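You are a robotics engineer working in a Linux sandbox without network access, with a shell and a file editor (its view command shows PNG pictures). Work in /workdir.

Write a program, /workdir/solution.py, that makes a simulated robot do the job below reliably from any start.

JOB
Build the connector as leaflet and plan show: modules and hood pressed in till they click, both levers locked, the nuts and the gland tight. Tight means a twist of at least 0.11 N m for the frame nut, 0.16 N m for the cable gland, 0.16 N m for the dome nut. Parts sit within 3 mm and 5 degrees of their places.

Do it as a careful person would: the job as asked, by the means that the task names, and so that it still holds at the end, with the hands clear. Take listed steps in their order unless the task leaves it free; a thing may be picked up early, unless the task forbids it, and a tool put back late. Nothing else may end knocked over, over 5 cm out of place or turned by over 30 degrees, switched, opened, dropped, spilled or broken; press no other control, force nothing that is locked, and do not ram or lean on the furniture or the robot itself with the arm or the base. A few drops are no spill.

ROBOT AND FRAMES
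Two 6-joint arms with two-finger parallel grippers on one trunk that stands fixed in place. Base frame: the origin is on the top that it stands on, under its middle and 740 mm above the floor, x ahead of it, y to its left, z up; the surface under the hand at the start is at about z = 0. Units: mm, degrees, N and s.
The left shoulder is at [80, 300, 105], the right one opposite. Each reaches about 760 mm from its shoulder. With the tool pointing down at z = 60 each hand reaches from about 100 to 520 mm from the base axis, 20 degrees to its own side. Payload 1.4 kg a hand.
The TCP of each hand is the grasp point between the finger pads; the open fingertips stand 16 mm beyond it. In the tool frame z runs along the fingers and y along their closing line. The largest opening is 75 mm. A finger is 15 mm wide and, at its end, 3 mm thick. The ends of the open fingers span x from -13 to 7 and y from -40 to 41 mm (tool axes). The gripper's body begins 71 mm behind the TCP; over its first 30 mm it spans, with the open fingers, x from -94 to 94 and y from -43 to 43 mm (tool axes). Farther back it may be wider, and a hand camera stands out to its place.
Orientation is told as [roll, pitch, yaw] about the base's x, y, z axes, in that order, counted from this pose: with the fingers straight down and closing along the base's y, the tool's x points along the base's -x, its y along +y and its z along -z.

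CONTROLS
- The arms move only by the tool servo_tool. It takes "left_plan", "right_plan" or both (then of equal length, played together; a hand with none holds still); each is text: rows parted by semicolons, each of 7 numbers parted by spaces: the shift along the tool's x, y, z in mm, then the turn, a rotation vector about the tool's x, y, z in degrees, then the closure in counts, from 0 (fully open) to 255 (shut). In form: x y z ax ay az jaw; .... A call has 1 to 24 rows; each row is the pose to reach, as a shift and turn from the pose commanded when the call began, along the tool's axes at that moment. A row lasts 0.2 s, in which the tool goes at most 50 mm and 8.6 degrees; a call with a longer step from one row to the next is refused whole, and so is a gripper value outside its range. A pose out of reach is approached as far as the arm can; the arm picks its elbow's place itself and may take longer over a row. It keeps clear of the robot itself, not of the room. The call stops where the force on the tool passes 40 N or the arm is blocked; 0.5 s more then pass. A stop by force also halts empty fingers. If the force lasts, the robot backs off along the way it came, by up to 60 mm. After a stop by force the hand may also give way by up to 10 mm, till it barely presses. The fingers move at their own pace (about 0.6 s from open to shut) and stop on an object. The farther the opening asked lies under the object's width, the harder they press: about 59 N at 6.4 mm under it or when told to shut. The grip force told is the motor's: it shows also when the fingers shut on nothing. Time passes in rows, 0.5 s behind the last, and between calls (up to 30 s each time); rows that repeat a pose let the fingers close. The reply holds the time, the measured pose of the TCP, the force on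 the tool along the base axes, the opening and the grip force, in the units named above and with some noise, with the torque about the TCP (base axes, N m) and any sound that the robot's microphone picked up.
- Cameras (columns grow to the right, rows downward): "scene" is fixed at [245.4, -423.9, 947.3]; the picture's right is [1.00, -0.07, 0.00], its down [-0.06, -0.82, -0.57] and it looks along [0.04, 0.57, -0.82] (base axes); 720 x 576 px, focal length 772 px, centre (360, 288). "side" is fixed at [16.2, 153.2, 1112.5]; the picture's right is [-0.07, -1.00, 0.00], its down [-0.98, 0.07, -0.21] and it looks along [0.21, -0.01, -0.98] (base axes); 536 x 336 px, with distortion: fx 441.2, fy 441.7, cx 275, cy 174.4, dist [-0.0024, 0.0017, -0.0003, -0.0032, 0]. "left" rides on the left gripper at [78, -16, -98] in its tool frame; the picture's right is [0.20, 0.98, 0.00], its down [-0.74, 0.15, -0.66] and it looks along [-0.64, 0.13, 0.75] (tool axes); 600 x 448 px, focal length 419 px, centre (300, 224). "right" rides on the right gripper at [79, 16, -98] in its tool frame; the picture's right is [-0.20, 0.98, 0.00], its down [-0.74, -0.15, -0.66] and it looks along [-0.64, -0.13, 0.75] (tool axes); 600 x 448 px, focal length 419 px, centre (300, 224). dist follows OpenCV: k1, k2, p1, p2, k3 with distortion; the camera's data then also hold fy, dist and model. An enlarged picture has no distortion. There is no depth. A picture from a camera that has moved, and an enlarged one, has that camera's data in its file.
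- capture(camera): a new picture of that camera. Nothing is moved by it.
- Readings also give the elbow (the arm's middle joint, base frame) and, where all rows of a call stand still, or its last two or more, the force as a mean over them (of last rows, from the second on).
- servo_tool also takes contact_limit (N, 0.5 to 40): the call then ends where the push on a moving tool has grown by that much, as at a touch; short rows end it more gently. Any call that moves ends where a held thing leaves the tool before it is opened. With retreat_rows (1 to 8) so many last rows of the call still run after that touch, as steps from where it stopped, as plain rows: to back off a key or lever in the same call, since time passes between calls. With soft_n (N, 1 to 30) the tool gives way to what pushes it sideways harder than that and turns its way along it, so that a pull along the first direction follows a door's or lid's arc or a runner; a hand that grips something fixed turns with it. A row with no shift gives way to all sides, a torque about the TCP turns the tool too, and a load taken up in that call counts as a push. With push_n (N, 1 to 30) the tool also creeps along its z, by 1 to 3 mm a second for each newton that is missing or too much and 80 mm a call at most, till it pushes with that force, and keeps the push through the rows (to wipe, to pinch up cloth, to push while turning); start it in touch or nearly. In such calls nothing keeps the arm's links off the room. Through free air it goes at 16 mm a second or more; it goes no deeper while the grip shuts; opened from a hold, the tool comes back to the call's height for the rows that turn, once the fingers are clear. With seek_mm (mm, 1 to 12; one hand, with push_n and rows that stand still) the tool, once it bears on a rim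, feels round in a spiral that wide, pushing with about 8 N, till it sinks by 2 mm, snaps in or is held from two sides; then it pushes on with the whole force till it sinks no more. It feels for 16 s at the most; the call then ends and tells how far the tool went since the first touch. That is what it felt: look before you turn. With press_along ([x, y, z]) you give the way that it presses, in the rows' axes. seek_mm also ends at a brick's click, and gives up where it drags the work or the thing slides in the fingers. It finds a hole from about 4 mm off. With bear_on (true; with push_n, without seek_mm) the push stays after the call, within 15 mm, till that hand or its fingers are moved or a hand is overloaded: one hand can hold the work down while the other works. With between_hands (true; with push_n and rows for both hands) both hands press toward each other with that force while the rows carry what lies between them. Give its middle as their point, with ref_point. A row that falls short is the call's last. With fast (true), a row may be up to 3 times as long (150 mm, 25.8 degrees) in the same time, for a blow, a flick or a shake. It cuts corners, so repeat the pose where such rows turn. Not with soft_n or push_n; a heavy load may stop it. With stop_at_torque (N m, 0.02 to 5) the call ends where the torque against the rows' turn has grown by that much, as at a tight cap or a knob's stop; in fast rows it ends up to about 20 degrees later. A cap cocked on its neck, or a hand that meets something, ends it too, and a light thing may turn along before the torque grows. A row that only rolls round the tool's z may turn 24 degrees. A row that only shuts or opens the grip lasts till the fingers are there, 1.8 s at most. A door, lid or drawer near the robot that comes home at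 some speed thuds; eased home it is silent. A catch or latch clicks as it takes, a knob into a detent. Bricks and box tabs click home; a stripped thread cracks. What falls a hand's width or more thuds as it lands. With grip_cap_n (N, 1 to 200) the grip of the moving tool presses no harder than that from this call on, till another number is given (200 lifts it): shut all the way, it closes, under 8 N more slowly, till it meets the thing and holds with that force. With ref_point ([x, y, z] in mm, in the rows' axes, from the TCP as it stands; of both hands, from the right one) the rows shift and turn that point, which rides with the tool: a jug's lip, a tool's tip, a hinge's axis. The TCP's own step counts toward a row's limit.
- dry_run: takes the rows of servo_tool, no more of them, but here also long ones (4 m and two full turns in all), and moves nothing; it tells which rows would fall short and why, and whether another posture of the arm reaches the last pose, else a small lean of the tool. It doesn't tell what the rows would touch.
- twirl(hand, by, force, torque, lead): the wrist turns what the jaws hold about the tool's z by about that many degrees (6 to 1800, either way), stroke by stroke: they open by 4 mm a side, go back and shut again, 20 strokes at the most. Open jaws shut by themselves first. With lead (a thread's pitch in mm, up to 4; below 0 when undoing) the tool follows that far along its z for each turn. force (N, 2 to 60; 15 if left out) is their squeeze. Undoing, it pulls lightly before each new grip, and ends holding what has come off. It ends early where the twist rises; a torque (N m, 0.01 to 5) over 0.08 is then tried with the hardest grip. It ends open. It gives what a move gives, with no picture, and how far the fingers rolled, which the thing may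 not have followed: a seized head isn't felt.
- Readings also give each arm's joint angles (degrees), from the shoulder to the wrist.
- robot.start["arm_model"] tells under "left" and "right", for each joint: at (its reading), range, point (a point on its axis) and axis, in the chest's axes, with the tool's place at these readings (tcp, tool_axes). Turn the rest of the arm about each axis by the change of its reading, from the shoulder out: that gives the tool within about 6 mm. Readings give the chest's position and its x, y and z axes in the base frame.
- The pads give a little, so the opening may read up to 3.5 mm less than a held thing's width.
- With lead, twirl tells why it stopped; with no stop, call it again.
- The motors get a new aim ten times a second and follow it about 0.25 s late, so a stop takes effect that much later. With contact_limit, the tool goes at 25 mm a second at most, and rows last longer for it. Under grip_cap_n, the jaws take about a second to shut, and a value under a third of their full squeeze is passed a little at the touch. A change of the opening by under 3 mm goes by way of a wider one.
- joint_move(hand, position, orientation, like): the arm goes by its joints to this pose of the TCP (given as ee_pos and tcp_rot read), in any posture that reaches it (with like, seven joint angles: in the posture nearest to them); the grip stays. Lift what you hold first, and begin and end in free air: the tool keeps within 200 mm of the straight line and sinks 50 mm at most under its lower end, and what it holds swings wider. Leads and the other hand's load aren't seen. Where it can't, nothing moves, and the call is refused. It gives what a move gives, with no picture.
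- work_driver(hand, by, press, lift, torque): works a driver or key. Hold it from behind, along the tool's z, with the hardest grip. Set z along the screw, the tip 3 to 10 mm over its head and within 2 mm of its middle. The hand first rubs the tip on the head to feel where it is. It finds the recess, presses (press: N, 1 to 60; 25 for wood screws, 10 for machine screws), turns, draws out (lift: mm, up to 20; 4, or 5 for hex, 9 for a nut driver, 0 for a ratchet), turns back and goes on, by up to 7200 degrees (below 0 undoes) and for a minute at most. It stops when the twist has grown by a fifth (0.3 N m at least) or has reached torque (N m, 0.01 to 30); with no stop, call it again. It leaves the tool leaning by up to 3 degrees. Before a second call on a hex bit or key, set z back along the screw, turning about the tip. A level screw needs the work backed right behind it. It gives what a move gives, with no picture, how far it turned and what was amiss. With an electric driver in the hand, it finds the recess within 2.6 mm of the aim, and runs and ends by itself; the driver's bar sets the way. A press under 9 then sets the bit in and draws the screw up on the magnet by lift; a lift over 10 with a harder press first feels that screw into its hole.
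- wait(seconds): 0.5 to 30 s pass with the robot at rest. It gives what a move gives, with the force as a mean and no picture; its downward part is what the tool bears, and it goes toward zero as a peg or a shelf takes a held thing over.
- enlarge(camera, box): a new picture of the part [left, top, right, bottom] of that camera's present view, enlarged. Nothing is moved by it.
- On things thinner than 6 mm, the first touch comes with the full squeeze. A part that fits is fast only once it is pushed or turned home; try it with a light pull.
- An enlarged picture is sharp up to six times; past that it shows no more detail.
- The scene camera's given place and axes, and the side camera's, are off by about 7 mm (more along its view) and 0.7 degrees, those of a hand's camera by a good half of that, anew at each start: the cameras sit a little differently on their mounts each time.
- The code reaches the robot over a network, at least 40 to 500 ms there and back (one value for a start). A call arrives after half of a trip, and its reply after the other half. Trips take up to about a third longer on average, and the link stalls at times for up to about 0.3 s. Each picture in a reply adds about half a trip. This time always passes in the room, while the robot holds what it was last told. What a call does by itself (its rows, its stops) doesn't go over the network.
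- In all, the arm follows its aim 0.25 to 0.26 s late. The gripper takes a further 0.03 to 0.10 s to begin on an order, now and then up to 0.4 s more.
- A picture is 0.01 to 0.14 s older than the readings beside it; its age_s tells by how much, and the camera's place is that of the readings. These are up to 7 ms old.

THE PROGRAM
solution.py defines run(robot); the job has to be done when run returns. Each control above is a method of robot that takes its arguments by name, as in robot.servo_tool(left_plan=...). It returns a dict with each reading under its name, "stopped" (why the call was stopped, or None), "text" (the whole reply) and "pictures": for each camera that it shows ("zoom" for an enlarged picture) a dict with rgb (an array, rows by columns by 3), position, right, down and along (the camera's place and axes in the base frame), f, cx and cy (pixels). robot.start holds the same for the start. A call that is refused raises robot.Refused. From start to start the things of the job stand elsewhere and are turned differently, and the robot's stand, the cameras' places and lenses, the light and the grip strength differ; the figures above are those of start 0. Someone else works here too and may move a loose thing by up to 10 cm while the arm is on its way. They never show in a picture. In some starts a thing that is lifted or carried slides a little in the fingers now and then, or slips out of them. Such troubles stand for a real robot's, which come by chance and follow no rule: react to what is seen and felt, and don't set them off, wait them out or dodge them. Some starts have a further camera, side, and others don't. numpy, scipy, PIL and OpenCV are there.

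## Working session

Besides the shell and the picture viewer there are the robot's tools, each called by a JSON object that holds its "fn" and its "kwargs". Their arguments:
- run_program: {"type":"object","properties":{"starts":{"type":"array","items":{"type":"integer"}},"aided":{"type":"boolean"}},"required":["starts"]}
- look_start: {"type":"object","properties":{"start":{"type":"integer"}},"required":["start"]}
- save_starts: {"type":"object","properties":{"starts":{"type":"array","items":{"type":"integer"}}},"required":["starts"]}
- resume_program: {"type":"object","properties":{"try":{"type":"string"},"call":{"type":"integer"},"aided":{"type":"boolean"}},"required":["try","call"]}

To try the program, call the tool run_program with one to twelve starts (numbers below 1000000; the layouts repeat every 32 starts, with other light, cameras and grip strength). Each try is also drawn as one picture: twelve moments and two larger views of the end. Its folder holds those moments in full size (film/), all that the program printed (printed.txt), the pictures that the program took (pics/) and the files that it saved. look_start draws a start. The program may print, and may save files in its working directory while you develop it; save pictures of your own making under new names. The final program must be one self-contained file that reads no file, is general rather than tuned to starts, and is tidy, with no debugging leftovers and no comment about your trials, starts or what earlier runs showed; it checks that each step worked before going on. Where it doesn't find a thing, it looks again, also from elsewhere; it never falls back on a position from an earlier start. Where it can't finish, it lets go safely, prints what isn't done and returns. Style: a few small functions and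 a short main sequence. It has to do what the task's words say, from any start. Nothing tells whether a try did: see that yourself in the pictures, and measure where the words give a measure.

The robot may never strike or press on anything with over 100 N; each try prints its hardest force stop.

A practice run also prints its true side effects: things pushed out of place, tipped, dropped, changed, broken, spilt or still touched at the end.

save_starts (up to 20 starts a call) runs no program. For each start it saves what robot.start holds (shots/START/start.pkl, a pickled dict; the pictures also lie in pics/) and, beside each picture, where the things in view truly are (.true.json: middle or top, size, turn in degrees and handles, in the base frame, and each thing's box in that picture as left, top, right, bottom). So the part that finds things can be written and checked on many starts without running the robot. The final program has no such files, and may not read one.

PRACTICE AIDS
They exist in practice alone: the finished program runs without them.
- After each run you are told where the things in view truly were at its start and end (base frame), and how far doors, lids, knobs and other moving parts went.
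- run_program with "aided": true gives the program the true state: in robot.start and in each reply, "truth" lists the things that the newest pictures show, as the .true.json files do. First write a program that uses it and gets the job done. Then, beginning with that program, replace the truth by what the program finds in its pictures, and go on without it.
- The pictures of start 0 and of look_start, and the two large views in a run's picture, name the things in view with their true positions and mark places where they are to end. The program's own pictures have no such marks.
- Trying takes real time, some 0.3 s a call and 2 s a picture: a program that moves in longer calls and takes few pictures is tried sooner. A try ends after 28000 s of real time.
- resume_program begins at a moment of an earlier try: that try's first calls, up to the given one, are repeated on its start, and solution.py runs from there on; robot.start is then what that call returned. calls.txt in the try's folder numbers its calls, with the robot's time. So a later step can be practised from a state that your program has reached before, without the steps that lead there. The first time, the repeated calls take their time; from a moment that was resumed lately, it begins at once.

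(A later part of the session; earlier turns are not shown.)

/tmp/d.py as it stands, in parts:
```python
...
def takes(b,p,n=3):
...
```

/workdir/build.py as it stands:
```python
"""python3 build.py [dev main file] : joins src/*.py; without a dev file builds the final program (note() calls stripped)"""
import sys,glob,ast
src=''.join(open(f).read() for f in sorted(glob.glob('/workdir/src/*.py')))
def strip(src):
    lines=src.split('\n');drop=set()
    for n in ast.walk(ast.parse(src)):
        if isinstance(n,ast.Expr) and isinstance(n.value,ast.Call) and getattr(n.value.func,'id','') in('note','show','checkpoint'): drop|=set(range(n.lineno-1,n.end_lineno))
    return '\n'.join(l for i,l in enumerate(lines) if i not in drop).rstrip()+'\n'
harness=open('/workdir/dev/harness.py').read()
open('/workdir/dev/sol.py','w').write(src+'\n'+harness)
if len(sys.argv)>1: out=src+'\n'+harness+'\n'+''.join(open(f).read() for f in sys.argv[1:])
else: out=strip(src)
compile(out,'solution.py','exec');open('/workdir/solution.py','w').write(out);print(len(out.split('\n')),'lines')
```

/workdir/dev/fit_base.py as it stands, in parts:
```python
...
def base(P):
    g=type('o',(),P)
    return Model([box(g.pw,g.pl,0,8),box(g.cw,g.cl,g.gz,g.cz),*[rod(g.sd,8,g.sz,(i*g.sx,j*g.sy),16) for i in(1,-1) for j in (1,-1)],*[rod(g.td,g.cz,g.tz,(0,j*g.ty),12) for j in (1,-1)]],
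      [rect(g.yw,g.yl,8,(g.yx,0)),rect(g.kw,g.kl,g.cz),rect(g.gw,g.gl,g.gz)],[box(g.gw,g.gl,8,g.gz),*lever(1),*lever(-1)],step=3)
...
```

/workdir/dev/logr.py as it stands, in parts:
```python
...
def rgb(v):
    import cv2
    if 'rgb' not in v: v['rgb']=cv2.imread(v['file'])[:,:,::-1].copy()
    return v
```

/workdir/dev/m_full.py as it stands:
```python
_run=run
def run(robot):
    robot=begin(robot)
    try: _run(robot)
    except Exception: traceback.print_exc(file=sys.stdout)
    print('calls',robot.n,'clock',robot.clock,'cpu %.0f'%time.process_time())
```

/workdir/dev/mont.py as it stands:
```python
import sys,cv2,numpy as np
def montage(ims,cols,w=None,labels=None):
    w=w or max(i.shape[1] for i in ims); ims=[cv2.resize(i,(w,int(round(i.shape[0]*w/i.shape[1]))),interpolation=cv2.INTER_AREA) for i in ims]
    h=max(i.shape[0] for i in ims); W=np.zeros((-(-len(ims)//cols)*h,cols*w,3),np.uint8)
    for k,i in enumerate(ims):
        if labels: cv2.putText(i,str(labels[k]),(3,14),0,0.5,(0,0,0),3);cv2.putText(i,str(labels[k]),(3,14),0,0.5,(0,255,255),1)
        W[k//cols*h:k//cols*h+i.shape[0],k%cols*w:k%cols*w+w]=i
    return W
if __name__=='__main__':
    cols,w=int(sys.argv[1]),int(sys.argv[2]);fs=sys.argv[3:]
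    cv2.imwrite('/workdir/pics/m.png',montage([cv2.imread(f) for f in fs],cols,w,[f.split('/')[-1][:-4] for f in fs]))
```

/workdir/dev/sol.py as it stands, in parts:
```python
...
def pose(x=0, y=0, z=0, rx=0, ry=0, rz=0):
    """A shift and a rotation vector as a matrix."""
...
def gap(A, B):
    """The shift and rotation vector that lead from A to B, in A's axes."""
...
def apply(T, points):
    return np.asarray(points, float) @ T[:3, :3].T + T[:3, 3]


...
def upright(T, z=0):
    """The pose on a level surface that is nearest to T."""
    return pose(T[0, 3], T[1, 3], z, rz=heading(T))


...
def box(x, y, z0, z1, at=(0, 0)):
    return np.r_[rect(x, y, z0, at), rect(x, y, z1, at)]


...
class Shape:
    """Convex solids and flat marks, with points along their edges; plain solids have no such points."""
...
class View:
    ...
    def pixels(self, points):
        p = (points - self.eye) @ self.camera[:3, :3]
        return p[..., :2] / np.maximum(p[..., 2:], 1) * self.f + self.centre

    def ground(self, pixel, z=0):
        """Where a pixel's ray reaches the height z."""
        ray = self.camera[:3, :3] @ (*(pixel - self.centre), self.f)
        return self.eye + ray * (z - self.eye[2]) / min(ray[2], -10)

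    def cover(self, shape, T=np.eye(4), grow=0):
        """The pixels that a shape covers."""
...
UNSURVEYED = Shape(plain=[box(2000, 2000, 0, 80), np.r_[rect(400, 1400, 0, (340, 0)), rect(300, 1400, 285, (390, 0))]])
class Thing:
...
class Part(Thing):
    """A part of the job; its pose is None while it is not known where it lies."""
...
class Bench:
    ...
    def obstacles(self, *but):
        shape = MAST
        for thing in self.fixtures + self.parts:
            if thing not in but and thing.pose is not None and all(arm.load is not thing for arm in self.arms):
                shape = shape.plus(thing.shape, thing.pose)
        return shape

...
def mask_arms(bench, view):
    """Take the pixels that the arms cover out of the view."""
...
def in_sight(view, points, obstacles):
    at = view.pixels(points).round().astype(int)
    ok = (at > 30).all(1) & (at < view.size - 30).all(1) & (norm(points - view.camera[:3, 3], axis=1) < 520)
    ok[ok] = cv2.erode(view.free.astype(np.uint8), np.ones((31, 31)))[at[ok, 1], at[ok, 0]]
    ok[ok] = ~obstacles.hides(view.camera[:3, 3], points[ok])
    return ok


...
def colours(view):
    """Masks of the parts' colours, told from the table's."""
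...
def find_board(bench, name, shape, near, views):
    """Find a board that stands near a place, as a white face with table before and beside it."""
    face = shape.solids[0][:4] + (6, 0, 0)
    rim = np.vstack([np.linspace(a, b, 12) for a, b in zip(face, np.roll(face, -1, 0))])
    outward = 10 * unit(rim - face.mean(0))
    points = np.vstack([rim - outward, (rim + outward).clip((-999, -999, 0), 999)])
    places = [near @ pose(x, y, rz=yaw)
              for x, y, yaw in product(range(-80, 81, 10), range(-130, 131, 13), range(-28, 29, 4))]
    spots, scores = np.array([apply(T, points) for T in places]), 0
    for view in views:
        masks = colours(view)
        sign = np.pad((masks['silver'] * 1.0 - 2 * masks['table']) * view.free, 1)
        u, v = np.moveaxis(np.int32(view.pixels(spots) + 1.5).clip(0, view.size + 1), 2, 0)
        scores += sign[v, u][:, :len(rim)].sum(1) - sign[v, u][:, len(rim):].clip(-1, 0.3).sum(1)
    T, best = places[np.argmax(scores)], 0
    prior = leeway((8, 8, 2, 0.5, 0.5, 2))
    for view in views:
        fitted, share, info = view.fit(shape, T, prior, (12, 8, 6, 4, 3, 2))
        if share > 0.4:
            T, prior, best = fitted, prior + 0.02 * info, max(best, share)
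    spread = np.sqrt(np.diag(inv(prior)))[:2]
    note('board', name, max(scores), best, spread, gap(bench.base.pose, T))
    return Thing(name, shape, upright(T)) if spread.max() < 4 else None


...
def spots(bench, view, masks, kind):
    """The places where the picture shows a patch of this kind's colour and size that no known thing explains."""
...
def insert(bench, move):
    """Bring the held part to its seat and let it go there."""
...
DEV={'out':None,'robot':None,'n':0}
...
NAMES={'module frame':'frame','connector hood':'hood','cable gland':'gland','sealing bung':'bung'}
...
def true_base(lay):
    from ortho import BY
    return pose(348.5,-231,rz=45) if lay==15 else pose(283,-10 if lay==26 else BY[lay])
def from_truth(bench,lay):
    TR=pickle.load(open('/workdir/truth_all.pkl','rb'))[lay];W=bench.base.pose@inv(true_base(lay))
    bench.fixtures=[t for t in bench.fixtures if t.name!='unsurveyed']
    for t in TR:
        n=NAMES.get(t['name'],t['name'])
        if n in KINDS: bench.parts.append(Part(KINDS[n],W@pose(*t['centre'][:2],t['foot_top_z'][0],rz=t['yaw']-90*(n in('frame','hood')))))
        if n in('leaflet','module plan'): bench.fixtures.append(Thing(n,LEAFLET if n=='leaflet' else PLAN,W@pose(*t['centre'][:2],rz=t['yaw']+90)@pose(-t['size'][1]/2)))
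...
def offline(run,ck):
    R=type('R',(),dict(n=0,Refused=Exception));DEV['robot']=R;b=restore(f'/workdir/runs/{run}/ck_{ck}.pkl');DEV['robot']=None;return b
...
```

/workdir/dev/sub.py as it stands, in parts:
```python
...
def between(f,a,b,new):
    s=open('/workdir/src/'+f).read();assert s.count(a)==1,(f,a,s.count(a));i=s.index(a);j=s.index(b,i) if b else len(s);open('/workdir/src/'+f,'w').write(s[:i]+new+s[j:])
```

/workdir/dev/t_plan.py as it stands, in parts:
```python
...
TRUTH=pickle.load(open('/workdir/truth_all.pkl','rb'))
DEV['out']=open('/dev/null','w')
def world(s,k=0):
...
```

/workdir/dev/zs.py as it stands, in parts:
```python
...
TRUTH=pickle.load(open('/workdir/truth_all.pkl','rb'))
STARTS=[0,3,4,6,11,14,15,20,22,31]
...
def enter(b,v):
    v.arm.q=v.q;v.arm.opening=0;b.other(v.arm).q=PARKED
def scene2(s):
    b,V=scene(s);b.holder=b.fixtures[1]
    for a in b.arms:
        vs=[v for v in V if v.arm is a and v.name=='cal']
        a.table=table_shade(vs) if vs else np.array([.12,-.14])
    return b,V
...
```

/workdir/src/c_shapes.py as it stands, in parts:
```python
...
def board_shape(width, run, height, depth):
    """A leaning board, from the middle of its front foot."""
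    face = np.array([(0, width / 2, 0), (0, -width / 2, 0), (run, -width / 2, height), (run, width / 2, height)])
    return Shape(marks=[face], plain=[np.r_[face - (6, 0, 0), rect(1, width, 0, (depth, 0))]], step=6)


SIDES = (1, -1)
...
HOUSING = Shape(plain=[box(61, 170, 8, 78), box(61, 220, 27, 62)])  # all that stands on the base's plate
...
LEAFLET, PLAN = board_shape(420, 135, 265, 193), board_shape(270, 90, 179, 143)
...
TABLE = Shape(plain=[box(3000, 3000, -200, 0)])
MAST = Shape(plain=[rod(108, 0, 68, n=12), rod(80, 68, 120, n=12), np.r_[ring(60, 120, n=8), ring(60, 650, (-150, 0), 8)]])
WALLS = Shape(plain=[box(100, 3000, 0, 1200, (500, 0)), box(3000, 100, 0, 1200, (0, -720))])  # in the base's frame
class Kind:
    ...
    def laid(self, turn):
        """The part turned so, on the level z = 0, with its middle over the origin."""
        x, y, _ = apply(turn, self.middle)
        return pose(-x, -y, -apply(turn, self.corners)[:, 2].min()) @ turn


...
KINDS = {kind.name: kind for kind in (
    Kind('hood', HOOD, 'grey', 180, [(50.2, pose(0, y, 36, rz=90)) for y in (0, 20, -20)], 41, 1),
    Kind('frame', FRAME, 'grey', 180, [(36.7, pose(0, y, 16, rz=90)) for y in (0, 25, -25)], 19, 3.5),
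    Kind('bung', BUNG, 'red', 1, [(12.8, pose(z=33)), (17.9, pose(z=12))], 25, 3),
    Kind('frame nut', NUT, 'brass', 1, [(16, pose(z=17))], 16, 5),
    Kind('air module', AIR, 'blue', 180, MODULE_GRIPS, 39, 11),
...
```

{"fn": "run_program", "kwargs": {"starts": [2], "aided": true}}

```text
start 2: the program ran to its end; ended at 120 s after 71 calls; force stops 0; side effects: none; picture: runs/036_start2/film.png
truly, at the start (base frame, mm): module frame middle [154.0, 510.0, 11.0], turned -153.0 degrees; sealing bung middle [360.0, -59.0, 20.0], turned 168.0 degrees; frame nut middle [150.0, 201.0, 13.0], turned -148.0 degrees; frame nut middle [262.0, 372.0, 13.0], turned -77.0 degrees; power module middle [189.0, 132.0, 18.0], turned 57.0 degrees; air module middle [346.0, 340.0, 18.0], turned 125.0 degrees; signal module middle [466.0, -124.0, 18.0], turned -35.0 degrees; signal module middle [343.0, -200.0, 18.0], turned -15.0 degrees; air module middle [371.0, -112.0, 18.0], turned -104.0 degrees; power module middle [381.0, 228.0, 18.0], turned -90.0 degrees; connector hood middle [363.0, 460.0, 33.0], turned -97.0 degrees; cable gland middle [428.0, 298.0, 16.0], turned 140.0 degrees; dome nut middle [139.0, 35.0, 11.0], turned -68.0 degrees; left locking lever middle [283.0, 279.0, 41.0], turned to 35.0 degrees (shut 0.0, open 35.0); leaflet middle [582.0, 404.0, 133.0], turned -95.0 degrees; right locking lever middle [283.0, 101.0, 41.0], turned to 35.0 degrees (shut 0.0, open 35.0)
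truly, at the end (base frame, mm): module frame middle [154.0, 510.0, 11.0], turned -153.0 degrees; sealing bung middle [360.0, -59.0, 20.0], turned 168.0 degrees; frame nut middle [150.0, 201.0, 13.0], turned -148.0 degrees; frame nut middle [262.0, 372.0, 13.0], turned -77.0 degrees; power module middle [189.0, 132.0, 18.0], turned 57.0 degrees; air module middle [346.0, 340.0, 18.0], turned 125.0 degrees; signal module middle [466.0, -124.0, 18.0], turned -35.0 degrees; signal module middle [343.0, -200.0, 18.0], turned -15.0 degrees; air module middle [371.0, -112.0, 18.0], turned -104.0 degrees; power module middle [381.0, 228.0, 18.0], turned -90.0 degrees; connector hood middle [363.0, 460.0, 33.0], turned -97.0 degrees; cable gland middle [428.0, 298.0, 16.0], turned 140.0 degrees; dome nut middle [139.0, 35.0, 11.0], turned -68.0 degrees
truly, parts that move: left locking lever turns from 0 (shut) to 35 (open) degrees: 35 at the start, 35 to 35 on the way, 35 at the end; right locking lever turns from 0 (shut) to 35 (open) degrees: 35 at the start, 35 to 35 on the way, 35 at the end
Not done, as the leaflet was not found: the whole job.
calls 71 clock 119.7 cpu 18
```

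```bash
cd /workdir && grep -v drive runs/036_start2/dbg.txt | cut -c1-220 | tail -50; python3 dev/mont.py 6 300 runs/036_start2/s*cal.jpg
```

```text
#7 mount left [0.87 0.86 0.86] [2.31 -3.06 0.71 0.38 0.45 0.02]
#15 mount right [0.86 0.86 0.86] [1.81 1.79 -0.85 -0.28 -0.22 0.51]
#19 base? 0.65 [289.7 194.3 -1.78] -1.33
#20 sighting left base [0.04 5.09 79.5 87.0 58.2 89.8] 0.62 [-0.04 -0.00 -0.02 -0.00 -0.08 0.02]
#22 sighting left base [-19.9 -41.4 124.1 84.4 54.0 55.9] 0.55 [-5.35 -0.59 0.36 1.75 -1.35 0.06]
#24 sighting left base [22.7 -41.3 138.0 56.2 88.3 110.9] 0.60 [-3.05 -1.42 0.31 -0.35 -0.77 -0.13]
#26 sighting left holder [37.0 -59.0 162.4 17.7 58.2 107.8] 0.78 [-9.02 11.4 2.30 0.90 0.32 0.59]
#28 sighting left base [55.9 -1.94 113.4 42.2 82.9 100.5] 0.77 [-3.61 -5.24 10.5 0.02 -0.07 0.09]
#28 sighting left holder [55.9 -1.94 113.4 42.2 82.9 100.5] 0.76 [-0.80 -0.29 3.33 0.72 1.00 -0.10]
#30 sighting left base [69.9 -2.19 75.7 79.7 89.3 112.7] 0.83 [-3.59 -4.82 7.80 -2.03 -0.21 -0.65]
#30 sighting left holder [69.9 -2.19 75.7 79.7 89.3 112.7] 0.78 [0.48 -0.02 -0.09 0.26 0.15 0.07]
#32 sighting left base [38.7 -47.7 123.8 83.7 102.0 -44.3] 0.58 [-1.01 4.13 -1.77 0.76 0.84 0.10]
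#34 sighting left base [29.4 -3.85 107.7 78.8 94.2 -72.1] 0.61 [-0.44 2.28 1.68 -0.17 -0.54 0.22]
#36 sighting left holder [70.6 22.1 79.4 74.8 103.7 -58.2] 0.88 [1.63 -0.68 1.58 1.24 0.68 -0.05]
#38 sighting left base [104.7 -18.7 108.3 75.4 140.7 -105.1] 0.62 [-0.51 -0.08 5.54 0.92 0.85 0.20]
#38 sighting left holder [104.7 -18.7 108.3 75.4 140.7 -105.1] 0.81 [1.87 -0.18 3.06 0.78 -0.42 0.34]
#38 calibrated left 13 [-0.01 -0.00 -0.99 0.07 -0.52 0.00 -0.00 0.64 0.05 0.87 -0.88 1.29] [277.4 186.4 0.00]
#42 sighting right base [52.4 21.0 92.8 37.2 64.8 86.1] 0.46 [-0.92 -0.80 1.45 0.59 1.72 3.50]
#44 sighting right base [51.6 45.9 47.6 74.4 63.6 103.2] 0.61 [1.29 -2.10 1.76 0.91 1.14 -0.50]
#46 sighting right holder [-0.85 2.36 104.0 83.8 45.3 94.3] 0.81 [2.14 0.50 1.61 0.55 -0.14 0.24]
#48 sighting right holder [-2.44 -57.0 140.9 67.5 44.4 100.2] 0.81 [0.75 1.75 -3.40 1.51 0.19 0.40]
#50 sighting right base [77.6 -26.1 115.4 71.8 105.1 88.4] 0.49 [2.09 -2.96 -2.86 -1.71 0.97 0.24]
#50 sighting right holder [77.6 -26.1 115.4 71.8 105.1 88.4] 0.82 [-0.33 -2.62 1.09 0.39 0.25 0.06]
#53 sighting right base [92.5 30.9 66.8 75.6 135.8 -80.2] 0.51 [-0.54 0.15 0.60 0.41 2.37 -0.28]
#55 sighting right base [53.1 5.56 98.2 77.4 94.1 -93.2] 0.60 [2.60 -2.81 -1.20 -0.31 1.29 -0.09]
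#55 sighting right holder [53.1 5.56 98.2 77.4 94.1 -93.2] 0.93 [-0.70 -2.09 -0.28 0.15 0.30 -0.03]
#57 sighting right base [71.3 -15.8 135.6 10.9 105.1 -114.4] 0.61 [1.02 0.95 3.42 0.09 -0.86 -0.15]
#59 sighting right holder [132.1 -18.8 141.7 83.1 150.6 -114.8] 0.85 [-2.39 -0.16 2.48 -0.13 0.72 -0.39]
#59 calibrated right 11 [-1.30 -1.84 3.30 -0.53 -0.03 0.30 1.89 0.14 -0.08 -2.59 3.85 2.49] [282.1 194.8 0.00]
#59 board leaflet 114.50 0.41 [7.33 5.07] [198.5 217.5 0.06 0.02 0.02 -4.65]
#63 board leaflet 138.50 0.41 [7.33 5.07] [198.5 217.5 0.06 0.02 0.02 -4.65]
#65 board leaflet 159.50 0.41 [7.33 5.07] [198.5 217.5 0.06 0.02 0.02 -4.65]
#67 board leaflet 193.50 0.41 [7.33 5.07] [198.5 217.5 0.06 0.02 0.02 -4.65]
```

View /workdir/pics/m.png

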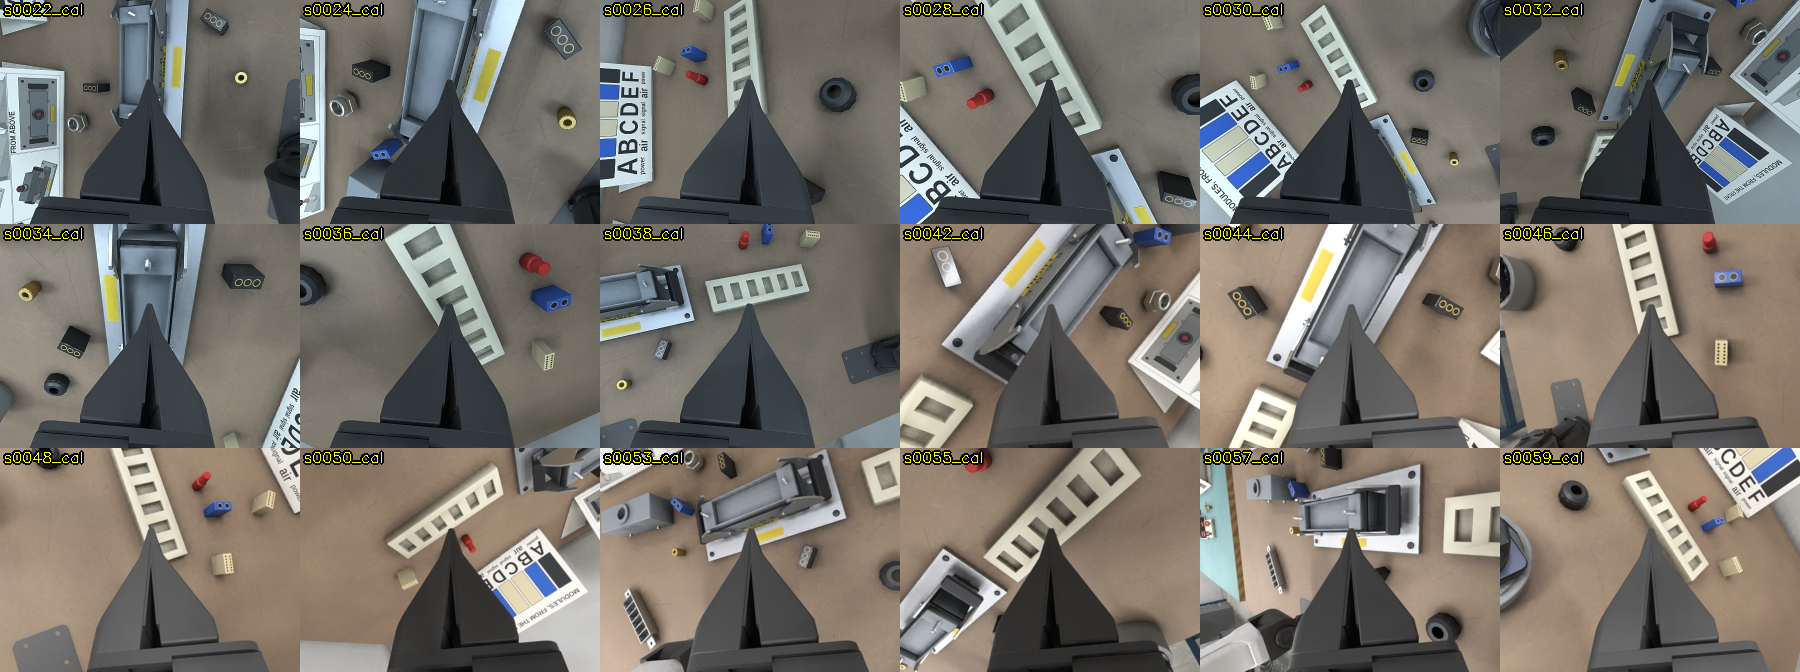

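```bash
cd /workdir && ls runs/036_start2/pics | tail -8; python3 dev/mont.py 4 450 $(ls runs/036_start2/pics/*.png | tail -4)
```

```text
079_left.json
079_left.png
081_left.json
081_left.png
083_left.json
083_left.png
086_left.json
086_left.png
```

View /workdir/pics/m.png

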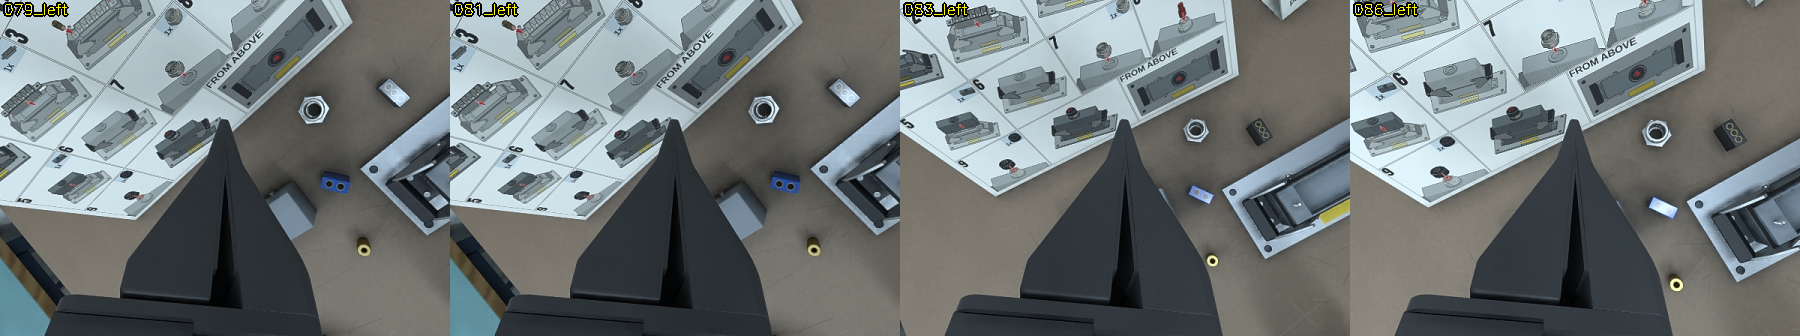

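```bash
cd /workdir && python3 - <<'E'
import sys;sys.path.insert(0,'dev');from sub import *
sub('c_shapes.py',"np.r_[face - (6, 0, 0), rect","np.r_[face, rect")
sub('f_survey.py',"shape.solids[0][:4] + (6, 0, 0)","shape.solids[0][:4]")
sub('f_survey.py',"Thing(name, shape, upright(T))","Thing(name, shape, upright(T) @ pose(-4))")
E
python3 build.py dev/m_full.py; cat > /tmp/e.py <<'E'
import sys;sys.path.insert(0,'/workdir/dev')
import sol
sol.ROOM=sol.MAST
from zs import *
for s in STARTS:
    b,V=scene2(s);print(s,[(t['name'],gap(true_base(s),pose(*t['centre'][:2],rz=t['yaw']+90)@pose(-t['size'][1]/2))[[0,1,5]]) for t in TRUTH[s] if t['name'] in('leaflet','module plan')])
    vs=[v for v in V if v.name=='cal']
    B=[find_board(b,n,sh,b.base.pose@pose(*at),vs) for n,sh,at in(('leaflet',LEAFLET,(200,175)),('plan',PLAN,(210,-250)))]
E
python3 /tmp/e.py 2>&1 | tail -32
```

```text
1816 lines
0 [('leaflet', array([213.51, 155.32,   1.  ]))]
board leaflet 182.10 0.88 [1.41 1.27] [218.6 155.9 3.04 -0.28 0.20 0.35]
board plan 164.80 0.77 [2.56 1.47] [250.5 -233.4 -0.82 0.29 0.21 4.88]
3 []
board leaflet 107.50 0.91 [2.04 1.79] [230.3 172.5 -0.27 -0.49 0.06 4.94]
board plan 271.70 0.88 [1.83 1.58] [258.8 -222.9 2.73 -0.55 0.29 -7.04]
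4 [('leaflet', array([215.74, 197.73,  -4.  ]))]
board leaflet 113.10 0.85 [2.42 1.49] [223.2 197.9 0.80 0.36 0.16 -3.97]
board plan 201.60 0.80 [2.46 1.92] [253.2 -243.8 1.38 -0.21 0.16 1.15]
6 [('leaflet', array([179.56, 146.37,  -2.  ])), ('module plan', array([ 198.77, -292.77,   -5.  ]))]
board leaflet 154.90 0.83 [1.24 1.09] [184.3 145.0 0.91 -0.06 0.19 -1.74]
board plan 223.10 0.87 [1.64 1.22] [200.4 -294.0 3.66 -0.29 0.43 -5.31]
11 [('module plan', array([ 222.59, -300.42,   10.  ]))]
board leaflet 139.00 0.82 [1.44 1.56] [181.2 135.5 2.19 -0.42 0.14 -2.01]
board plan 209.60 0.78 [1.55 2.25] [225.1 -301.4 -0.61 0.02 0.41 9.99]
14 [('leaflet', array([204.63, 140.95,   3.  ])), ('module plan', array([ 211.6 , -265.26,   -3.  ]))]
board leaflet 172.40 0.90 [1.58 1.50] [210.0 141.4 -0.69 -0.17 0.25 3.27]
board plan 158.90 0.86 [2.01 1.36] [212.2 -264.1 -0.21 -0.45 0.18 -3.25]
15 [('leaflet', array([217.12, 120.29,   1.  ]))]
board leaflet 41.50 0.41 [6.46 4.39] [233.4 46.5 0.60 -0.06 -0.03 -7.07]
board plan 128.70 0.85 [2.13 1.95] [216.8 -255.8 2.34 -0.44 0.40 5.10]
20 [('leaflet', array([229.63, 150.95,   3.  ])), ('module plan', array([ 197.77, -252.23,    5.  ]))]
board leaflet 185.70 0.89 [1.68 1.28] [234.6 152.8 1.97 0.03 0.69 2.63]
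board plan 188.90 0.87 [1.50 1.50] [203.5 -252.4 0.36 -0.58 0.20 4.81]
22 [('module plan', array([ 227.94, -254.51,   15.  ]))]
board leaflet 150.20 0.85 [2.38 1.57] [216.7 154.1 2.51 -0.02 0.33 -1.02]
board plan 252.50 0.85 [1.25 2.07] [230.2 -253.2 3.78 -0.27 -0.02 14.5]
31 [('leaflet', array([207.51, 156.68,  -1.  ]))]
board leaflet 198.90 0.77 [2.16 1.77] [215.5 154.7 -0.98 0.23 0.15 -0.22]
board plan 169.10 0.91 [2.92 1.56] [250.8 -204.3 1.59 -0.12 0.12 -14.1]
```

{"fn": "run_program", "kwargs": {"starts": [2], "aided": true}}

```text
start 2: the program ran to its end; ended at 297 s after 161 calls; force stops 0; side effects: none; picture: runs/037_start2/film.png
truly, at the start (base frame, mm): module frame middle [154.0, 510.0, 11.0], turned -153.0 degrees; sealing bung middle [360.0, -59.0, 20.0], turned 168.0 degrees; frame nut middle [150.0, 201.0, 13.0], turned -148.0 degrees; frame nut middle [262.0, 372.0, 13.0], turned -77.0 degrees; power module middle [189.0, 132.0, 18.0], turned 57.0 degrees; air module middle [346.0, 340.0, 18.0], turned 125.0 degrees; signal module middle [466.0, -124.0, 18.0], turned -35.0 degrees; signal module middle [343.0, -200.0, 18.0], turned -15.0 degrees; air module middle [371.0, -112.0, 18.0], turned -104.0 degrees; power module middle [381.0, 228.0, 18.0], turned -90.0 degrees; connector hood middle [363.0, 460.0, 33.0], turned -97.0 degrees; cable gland middle [428.0, 298.0, 16.0], turned 140.0 degrees; dome nut middle [139.0, 35.0, 11.0], turned -68.0 degrees; left locking lever middle [283.0, 279.0, 41.0], turned to 35.0 degrees (shut 0.0, open 35.0); leaflet middle [582.0, 404.0, 133.0], turned -95.0 degrees; right locking lever middle [283.0, 101.0, 41.0], turned to 35.0 degrees (shut 0.0, open 35.0)
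truly, at the end (base frame, mm): module frame middle [283.0, 190.0, 67.0], turned 90.0 degrees; sealing bung middle [360.0, -59.0, 20.0], turned 168.0 degrees; frame nut middle [150.0, 201.0, 13.0], turned -148.0 degrees; frame nut middle [262.0, 372.0, 13.0], turned -77.0 degrees; power module middle [189.0, 132.0, 18.0], turned 57.0 degrees; air module middle [346.0, 340.0, 18.0], turned 125.0 degrees; signal module middle [466.0, -124.0, 18.0], turned -35.0 degrees; signal module middle [343.0, -200.0, 18.0], turned -15.0 degrees; air module middle [371.0, -112.0, 18.0], turned -104.0 degrees; power module middle [381.0, 228.0, 18.0], turned -90.0 degrees; connector hood middle [363.0, 460.0, 33.0], turned -97.0 degrees; cable gland middle [428.0, 298.0, 16.0], turned 140.0 degrees; dome nut middle [139.0, 35.0, 11.0], turned -68.0 degrees
truly, parts that move: left locking lever turns from 0 (shut) to 35 (open) degrees: 35 at the start, 35 to 35 on the way, 35 at the end; right locking lever turns from 0 (shut) to 35 (open) degrees: 35 at the start, 35 to 35 on the way, 35 at the end
Trouble: the fingers cannot get at the frame nut
Trouble: the fingers cannot get at the frame nut
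Trouble: the fingers cannot get at the frame nut
Trouble: the fingers cannot get at the frame nut
Trouble: the fingers cannot get at the frame nut
Trouble: the fingers cannot get at the frame nut
Not done, as the fingers cannot get at the frame nut: frame nut 1, frame nut 2, frame nut 1, frame nut 2, module A, module B, module C, module D, module E, module F, hood, left lever, right lever, gland, bung, dome nut.
calls 161 clock 296.6 cpu 98
```

```bash
cd /workdir && grep -v drive runs/037_start2/dbg.txt | cut -c1-200 | tail -n +27; cat > /tmp/f.py <<'E'
import sys;sys.path.insert(0,'/tmp');from d import *
b=offline('037_start2','01')
for p in b.parts: print(p.name,p.pose[:3,3].round(1),round(p.pose[2,2],3))
for p in b.parts[1:3]: takes(b,p,2)
E
python3 /tmp/f.py | sed 's/np.float64//g'
```

```text
#55 sighting right holder [53.2 5.57 98.5 77.0 94.0 -93.0] 0.94 [-1.31 -2.39 -0.14 -0.55 0.43 -0.10]
#57 sighting right base [71.8 -15.7 135.7 10.4 105.7 -114.2] 0.60 [-0.39 0.95 3.47 0.17 -1.29 0.09]
#59 sighting right holder [131.8 -18.5 141.6 82.6 150.7 -115.1] 0.86 [-2.55 -0.13 2.08 -0.48 0.65 -0.30]
#59 calibrated right 10 [-1.28 -1.45 0.98 -0.61 -0.57 0.32 2.00 -0.14 0.05 -2.50 3.85 2.68] [281.3 194.2 0.00]
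#59 board leaflet 97.60 0.87 [1.89 1.50] [208.8 223.6 0.33 0.19 0.00 -4.60]
#59 board plan 231.80 0.88 [1.93 1.72] [242.4 -215.9 4.66 -0.46 -0.12 7.90]
#61 sweep [-30.0 0.00 10.0] 2340 [77.9 14.3 64.0 79.4 111.1 -113.6]
#62 identify ['hood', 'frame'] [393.8 465.1 41.9] -> 0.40 frame 0.37
#63 identify ['hood', 'frame'] [348.4 552.6 41.9] -> 0.22 hood 1.00
#64 identify ['hood', 'frame'] [343.9 393.7 41.9] -> 0.18 frame 1.00
#65 identify ['hood', 'frame'] [268.0 -13.1 41.9] -> 0.19 hood 1.00
#66 identify ['hood', 'frame'] [397.4 488.6 14.3] -> 0.51 hood 1.00
#67 identify ['hood', 'frame'] [269.4 -9.40 14.3] -> 0.11 hood 1.00
#68 identify ['hood', 'frame'] [147.2 523.3 14.3] -> 0.74 frame 1.00
#69 identify ['frame nut'] [241.6 192.3 16.3] -> 0.45 frame nut 0.00
#70 identify ['frame nut'] [241.8 176.9 16.3] -> 0.58 frame nut -0.00
#71 identify ['air module'] [343.8 341.0 23.3] -> 1.02 air module 1.00
#72 identify ['signal module'] [259.7 379.8 23.3] -> 0.09 signal module -1.00
#73 identify ['signal module'] [186.6 138.5 23.3] -> 0.26 signal module -1.00
#74 identify ['power module', 'dome nut'] [147.0 37.8 23.3] -> 0.77 dome nut 1.00
#75 identify ['power module', 'dome nut'] [374.9 228.1 23.3] -> 0.95 power module 1.00
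#76 identify ['power module', 'dome nut'] [97.6 284.9 23.3] -> 0 None None
#77 identify ['power module', 'dome nut'] [201.4 127.6 23.3] -> 1.00 power module 1.00
#78 identify ['gland'] [-74.6 673.8 19.5] -> 0.06 gland 1.00
#79 identify ['gland'] [-63.1 639.6 19.5] -> 0.05 gland -1.00
#80 identify ['gland'] [-47.8 661.8 19.5] -> 0.02 gland -0.00
#81 identify ['gland'] [-52.0 606.8 19.5] -> 0.02 gland 0.00
#85 sweep [0.00 330.0 10.0] 2035 [-69.7 -7.25 97.3 78.3 64.0 97.9]
#86 identify ['signal module'] [257.2 377.1 23.3] -> 0.10 signal module -1.00
#87 identify ['gland'] [76.0 379.4 19.5] -> 0.18 gland 0.01
#88 identify ['gland'] [55.6 367.2 19.5] -> 0.09 gland 0.00
#89 identify ['gland'] [87.4 398.5 19.5] -> 0.17 gland 0.00
#90 identify ['gland'] [98.8 378.7 19.5] -> 0.09 gland -0.00
#92 sweep [120.0 -135.0 10.0] 1720 [16.8 21.3 65.4 83.5 62.1 94.7]
#93 identify ['gland'] [276.4 67.0 19.5] -> 0.48 gland 0.03
#96 sweep [15.0 -360.0 10.0] 1566 [-4.73 -32.9 119.6 76.7 56.1 74.0]
#97 identify ['air module'] [372.1 -106.9 23.3] -> 0.93 air module 1.00
#98 identify ['signal module'] [472.5 -116.1 23.3] -> 0.70 signal module 1.00
#99 identify ['signal module'] [350.7 -196.0 23.3] -> 0.80 signal module 1.00
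#102 sweep [120.0 75.0 10.0] 1202 [-23.5 -3.32 97.6 80.2 56.3 47.7]
#104 sweep [150.0 255.0 10.0] 1121 [-61.5 -3.03 90.4 83.8 44.4 74.3]
#106 sweep [-180.0 330.0 10.0] 874 [-95.5 -37.7 114.1 83.0 74.4 82.8]
#109 sweep [-210.0 -45.0 10.0] 660 [59.8 1.14 100.4 59.6 47.5 81.1]
#112 sweep [150.0 -105.0 10.0] 518 [16.6 14.6 72.9 79.9 67.2 59.9]
#115 sweep [45.0 -390.0 10.0] 475 [-7.92 -13.6 104.3 79.1 59.7 103.5]
#117 sweep [75.0 -225.0 10.0] 394 [20.0 12.6 78.5 79.3 58.9 101.6]
#120 sweep [-30.0 360.0 10.0] 339 [-78.0 -1.66 92.1 82.1 63.0 88.5]
#123 sweep [-60.0 -540.0 10.0] 319 [73.6 41.8 41.6 62.2 77.7 68.9]
#124 identify ['bung'] [364.8 -61.9 25.3] -> 0.72 bung 1.00
#127 identify ['frame nut'] [247.6 203.2 8.24] -> 0.19 frame nut -0.00
#130 identify ['frame nut'] [248.2 170.9 16.3] -> 0.16 frame nut -0.00
#133 identify ['gland'] [264.0 79.7 16.2] -> 0.14 gland -0.01
#133 CHECKPOINT 00 clock 230.90 cpu 46.53
#133 move frame True frame left (36.7, 46.7) 0.40 0.00 [281.3 194.2 59.5]
#136 part frame 0.87 1.03 [0.16 6.20 1.46 -0.06 -0.29 0.07]
#144 grasp miss [0.27 0.61 0.75 -0.11 0.08 0.12] [-0.10 0.30 -0.70]
#145 gripped 36.80 36.70 [0.21 0.47 0.64 -0.01 -0.00 -0.19] [-0.30 -0.90 -0.30]
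#148 load frame 0.57 [0.06 0.43 0.50 0.16 0.34 -0.51] 36.80
#148 work 0.80 [-0.21 1.45 1.19 -0.15 0.69 0.11]
#150 load frame 0.58 [-0.16 -0.33 -0.42 -0.28 0.06 0.16] 36.80
#150 work 0.73 [-0.01 1.47 1.43 -0.28 0.35 0.30]
#154 lower 13.17 14.86 [-0.46 -0.17 14.9 -0.15 -0.13 0.13] [1.00 0.00 0.50]
#155 lower 7.33 7.97 [-1.07 -0.68 7.97 -0.04 0.07 -0.06] [1.00 0.40 -0.80]
#156 lower 1.50 0.43 [-0.39 0.30 0.43 -0.05 0.27 0.14] [0.10 0.00 -0.20]
#159 work 0.64 [-0.58 2.18 1.61 0.07 0.53 0.14]
#159 seated frame 0.78 [-0.41 -0.04 0.27 0.24 -0.81 0.20]
#159 CHECKPOINT 01 clock 261.50 cpu 48.52
#159 TROUBLE the fingers cannot get at the frame nut
#159 TROUBLE the fingers cannot get at the frame nut
#159 TROUBLE the fingers cannot get at the frame nut
#159 TROUBLE the fingers cannot get at the frame nut
#159 TROUBLE the fingers cannot get at the frame nut
#159 TROUBLE the fingers cannot get at the frame nut
frame [281.3 194.2  56. ] 1.0
frame nut [260.1 203.5   8.2] 0.0
frame nut [260.8 171.1  16.3] -0.001
power module [382.1 235.6   0.1] 1.0
air module [345.5 348.8  -0.3] 1.0
signal module [ 474.4 -116.5    0.7] 1.0
signal module [ 351.3 -195.9    2.7] 1.0
air module [ 378.3 -106.7   -0.7] 1.0
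power module [190.5 135.9  -0.6] 1.0
hood [360.2 468.4   1. ] 1.0
gland [264.4  64.7  15.8] 0.03
bung [366.  -54.2  -0.6] 1.0
dome nut [142.8  37.7  -0.5] 1.0
   right (array([-6.,  0., 23.]), 45, (16, 26)) [ 77.  57.  48.  65. 129.  71.] 0 ([((-2.4), 'base', -279), ((-1.9), 'table', -271), ((5.1), 'frame nut', -225)], 22, 239, 23)
   left (array([-6.,  0., 23.]), 45, (16, 26)) [ 49. -38. 162.  22. 122.  37.] 0 ([((-2.4), 'base', -279), ((-1.9), 'table', -271), ((5.1), 'frame nut', -225)], 409, 60, 13)
   right (array([-14.,   0.,  22.]), 18, (16, 21)) [  77.   50.   60.   69.  103. -105.] 0 ([((5.5), 'base', -275), ((7.5), 'power module', -201), ((11.5), 'frame nut', -275)], 10, 229, 13)
   right (array([-14.,   0.,  22.]), 18, (16, 26)) [  77.   50.   60.   69.  103. -105.] 0 ([((5.4), 'power module', -201), ((5.5), 'base', -275), ((9.1), 'frame nut', -275)], 10, 229, 13)
```

```bash
cd /workdir && python3 - <<'E'
import sys;sys.path.insert(0,'dev');from sub import *
between('c_shapes.py','HOUSING =','HOLDER =','''HOUSING = Shape(plain=[box(61, 170, 8, 78), box(61, 220, 27, 62), box(15, 62, 7, 8, (-43, 0))])  # the base but its plate
FEET = Shape(plain=[box(76, 205, 0, 3, (60, 300 * side)) for side in SIDES])
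''')
between('f_survey.py','def spots(','def identify','''def spots(bench, view, masks, kind):
    """The places where the picture shows a patch of this kind's colour and size that no known thing explains."""
    mask = masks[kind.colour] & view.free
    if kind.colour in ('grey', 'silver', 'black'):
        mask &= ~view.cover(MAST, grow=7) & ~view.cover(FEET, grow=7)
    for thing in bench.fixtures + bench.parts:
        if thing.pose is not None and thing.shape not in (TABLE, WALLS, UNSURVEYED):
            shape = HOUSING if thing is bench.base and kind.colour not in ('grey', 'silver') else thing.shape
            if thing is not bench.holder or kind.colour in ('beige', 'brass', 'silver', 'grey'):
                mask &= ~view.cover(shape, thing.pose, 5)
    _, labels, stats, middles = cv2.connectedComponentsWithStats(np.uint8(mask))
    for k in 1 + np.flatnonzero(stats[1:, 4] > 25):
        size = kind.radius * view.f / norm(view.ground(middles[k]) - view.eye)
        if 0.25 < stats[k, 4] / size ** 2 < 9:
            density = cv2.GaussianBlur(np.float32(labels == k)[::3, ::3], (0, 0), size / 6)
            while density.max() > 0.2:
                peak, at = cv2.minMaxLoc(density)[1::2]
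                cv2.circle(density, at, int(size / 2) + 1, 0, -1)
                point = view.ground(3 * np.array(at), 1.2 * kind.middle[2])
                if point[0] > -10 and (np.abs(apply(inv(bench.base.pose), point))[:2] < (350, 620)).all():
                    yield peak, point


''')
E
python3 build.py dev/m_full.py; cat > dev/t_spots.py <<'E'
import sys;sys.path.insert(0,'/workdir/dev')
import sol
sol.ROOM=sol.MAST
from zs import *
DEV['out']=open('/dev/null','w')
R={k:[0,0,0,[],[]] for k in KINDS};ims=[];lab=[];fims=[];flab=[]
for s in STARTS:
    b,V=scene2(s);b.table=Thing('table',TABLE,pose())
    cal=[v for v in V if v.name in('cal','board')]
    b.fixtures+=[x for x in[find_board(b,n,sh,b.base.pose@pose(*at),cal) for n,sh,at in(('leaflet',LEAFLET,(200,175)),('plan',PLAN,(210,-250)))] if x]
    W=b.base.pose@inv(true_base(s));P=[]
    for t in TRUTH[s]:
        n=NAMES.get(t['name'],t['name'])
        if n in KINDS:
            K=KINDS[n];T=pose(*t['centre'][:2],max(0,t['foot_top_z'][0]),rz=t['yaw']-90*(n in('frame','hood')))
            if t['tilt']>40: T=T@K.laid(pose(ry=t['tilt']))
            P.append(Part(K,W@T))
    for v in V:
        if v.name!='sweep': continue
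        enter(b,v);mask_arms(b,v);M=colours(v);order=list(KINDS)
        for K in KINDS.values():
            b.parts=[p for p in P if order.index(p.name)<order.index(K.name)];S=list(spots(b,v,M,K));b.parts=P
            mine=[p for p in P if p.kind is K];used=set()
            for p in mine:
                c=apply(p.pose,K.middle);d=[norm(v.ground(v.pixels(x),c[2])-c) for _,x in S]
                used|={i for i,x in enumerate(d) if x<K.radius}
                if in_sight(v,c[None],b.obstacles(b.unsurveyed,p))[0]:
                    R[K.name][0]+=1;ok=d and min(d)<9+K.radius/4;R[K.name][1]+=bool(ok)
                    if ok: R[K.name][3].append(S[np.argmin(d)][0])
                    else:
                        im=v.rgb[:,:,::-1].copy();im[M[K.colour]&((np.indices(im.shape[:2]).sum(0)%3)==0)]=(0,255,0);k=int((K.radius+20)*v.f/norm(c-v.eye));ims.append(cv2.getRectSubPix(im,(2*k,2*k),tuple(v.pixels(c).tolist())));lab.append('%d %d %s %s'%(s,v.n,K.name[:5],d and '%.0f'%min(d)))
            for i,(pk,x) in enumerate(S):
                if i not in used:
                    R[K.name][2]+=1;R[K.name][4].append(pk);k=int((K.radius+20)*v.f/norm(x-v.eye));fims.append(cv2.getRectSubPix(v.rgb[:,:,::-1].copy(),(2*k,2*k),tuple(v.pixels(x).tolist())));flab.append('%s %.2f'%(K.name[:5],pk))
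for k,r in R.items(): print(k,r[:3],np.percentile(r[3],[0,10,50]).round(2),np.percentile(r[4] or [0],[50,90]).round(2))
cv2.imwrite('pics/m.png',montage(ims[:60],12,150,lab))
i=np.random.default_rng(0).permutation(len(fims))[:72];cv2.imwrite('pics/f.png',montage([fims[j] for j in i],12,130,[flab[j] for j in i]))
E
python3 dev/t_spots.py
```

```text
1819 lines
hood [22, 14, 77] [0.46 0.5  0.63] [0.34 0.57]
frame [20, 17, 26] [0.35 0.37 0.42] [0.33 0.85]
bung [16, 16, 3] [0.46 0.49 0.58] [0.21 0.21]
frame nut [46, 41, 15] [0.26 0.57 0.66] [0.25 0.43]
air module [48, 48, 8] [0.21 0.37 0.57] [0.25 0.34]
signal module [38, 36, 41] [0.4  0.46 0.69] [0.26 0.33]
power module [44, 39, 133] [0.25 0.33 0.53] [0.45 0.81]
dome nut [24, 24, 116] [0.34 0.72 0.87] [0.36 0.69]
gland [23, 23, 67] [0.44 0.49 0.64] [0.46 0.89]
```

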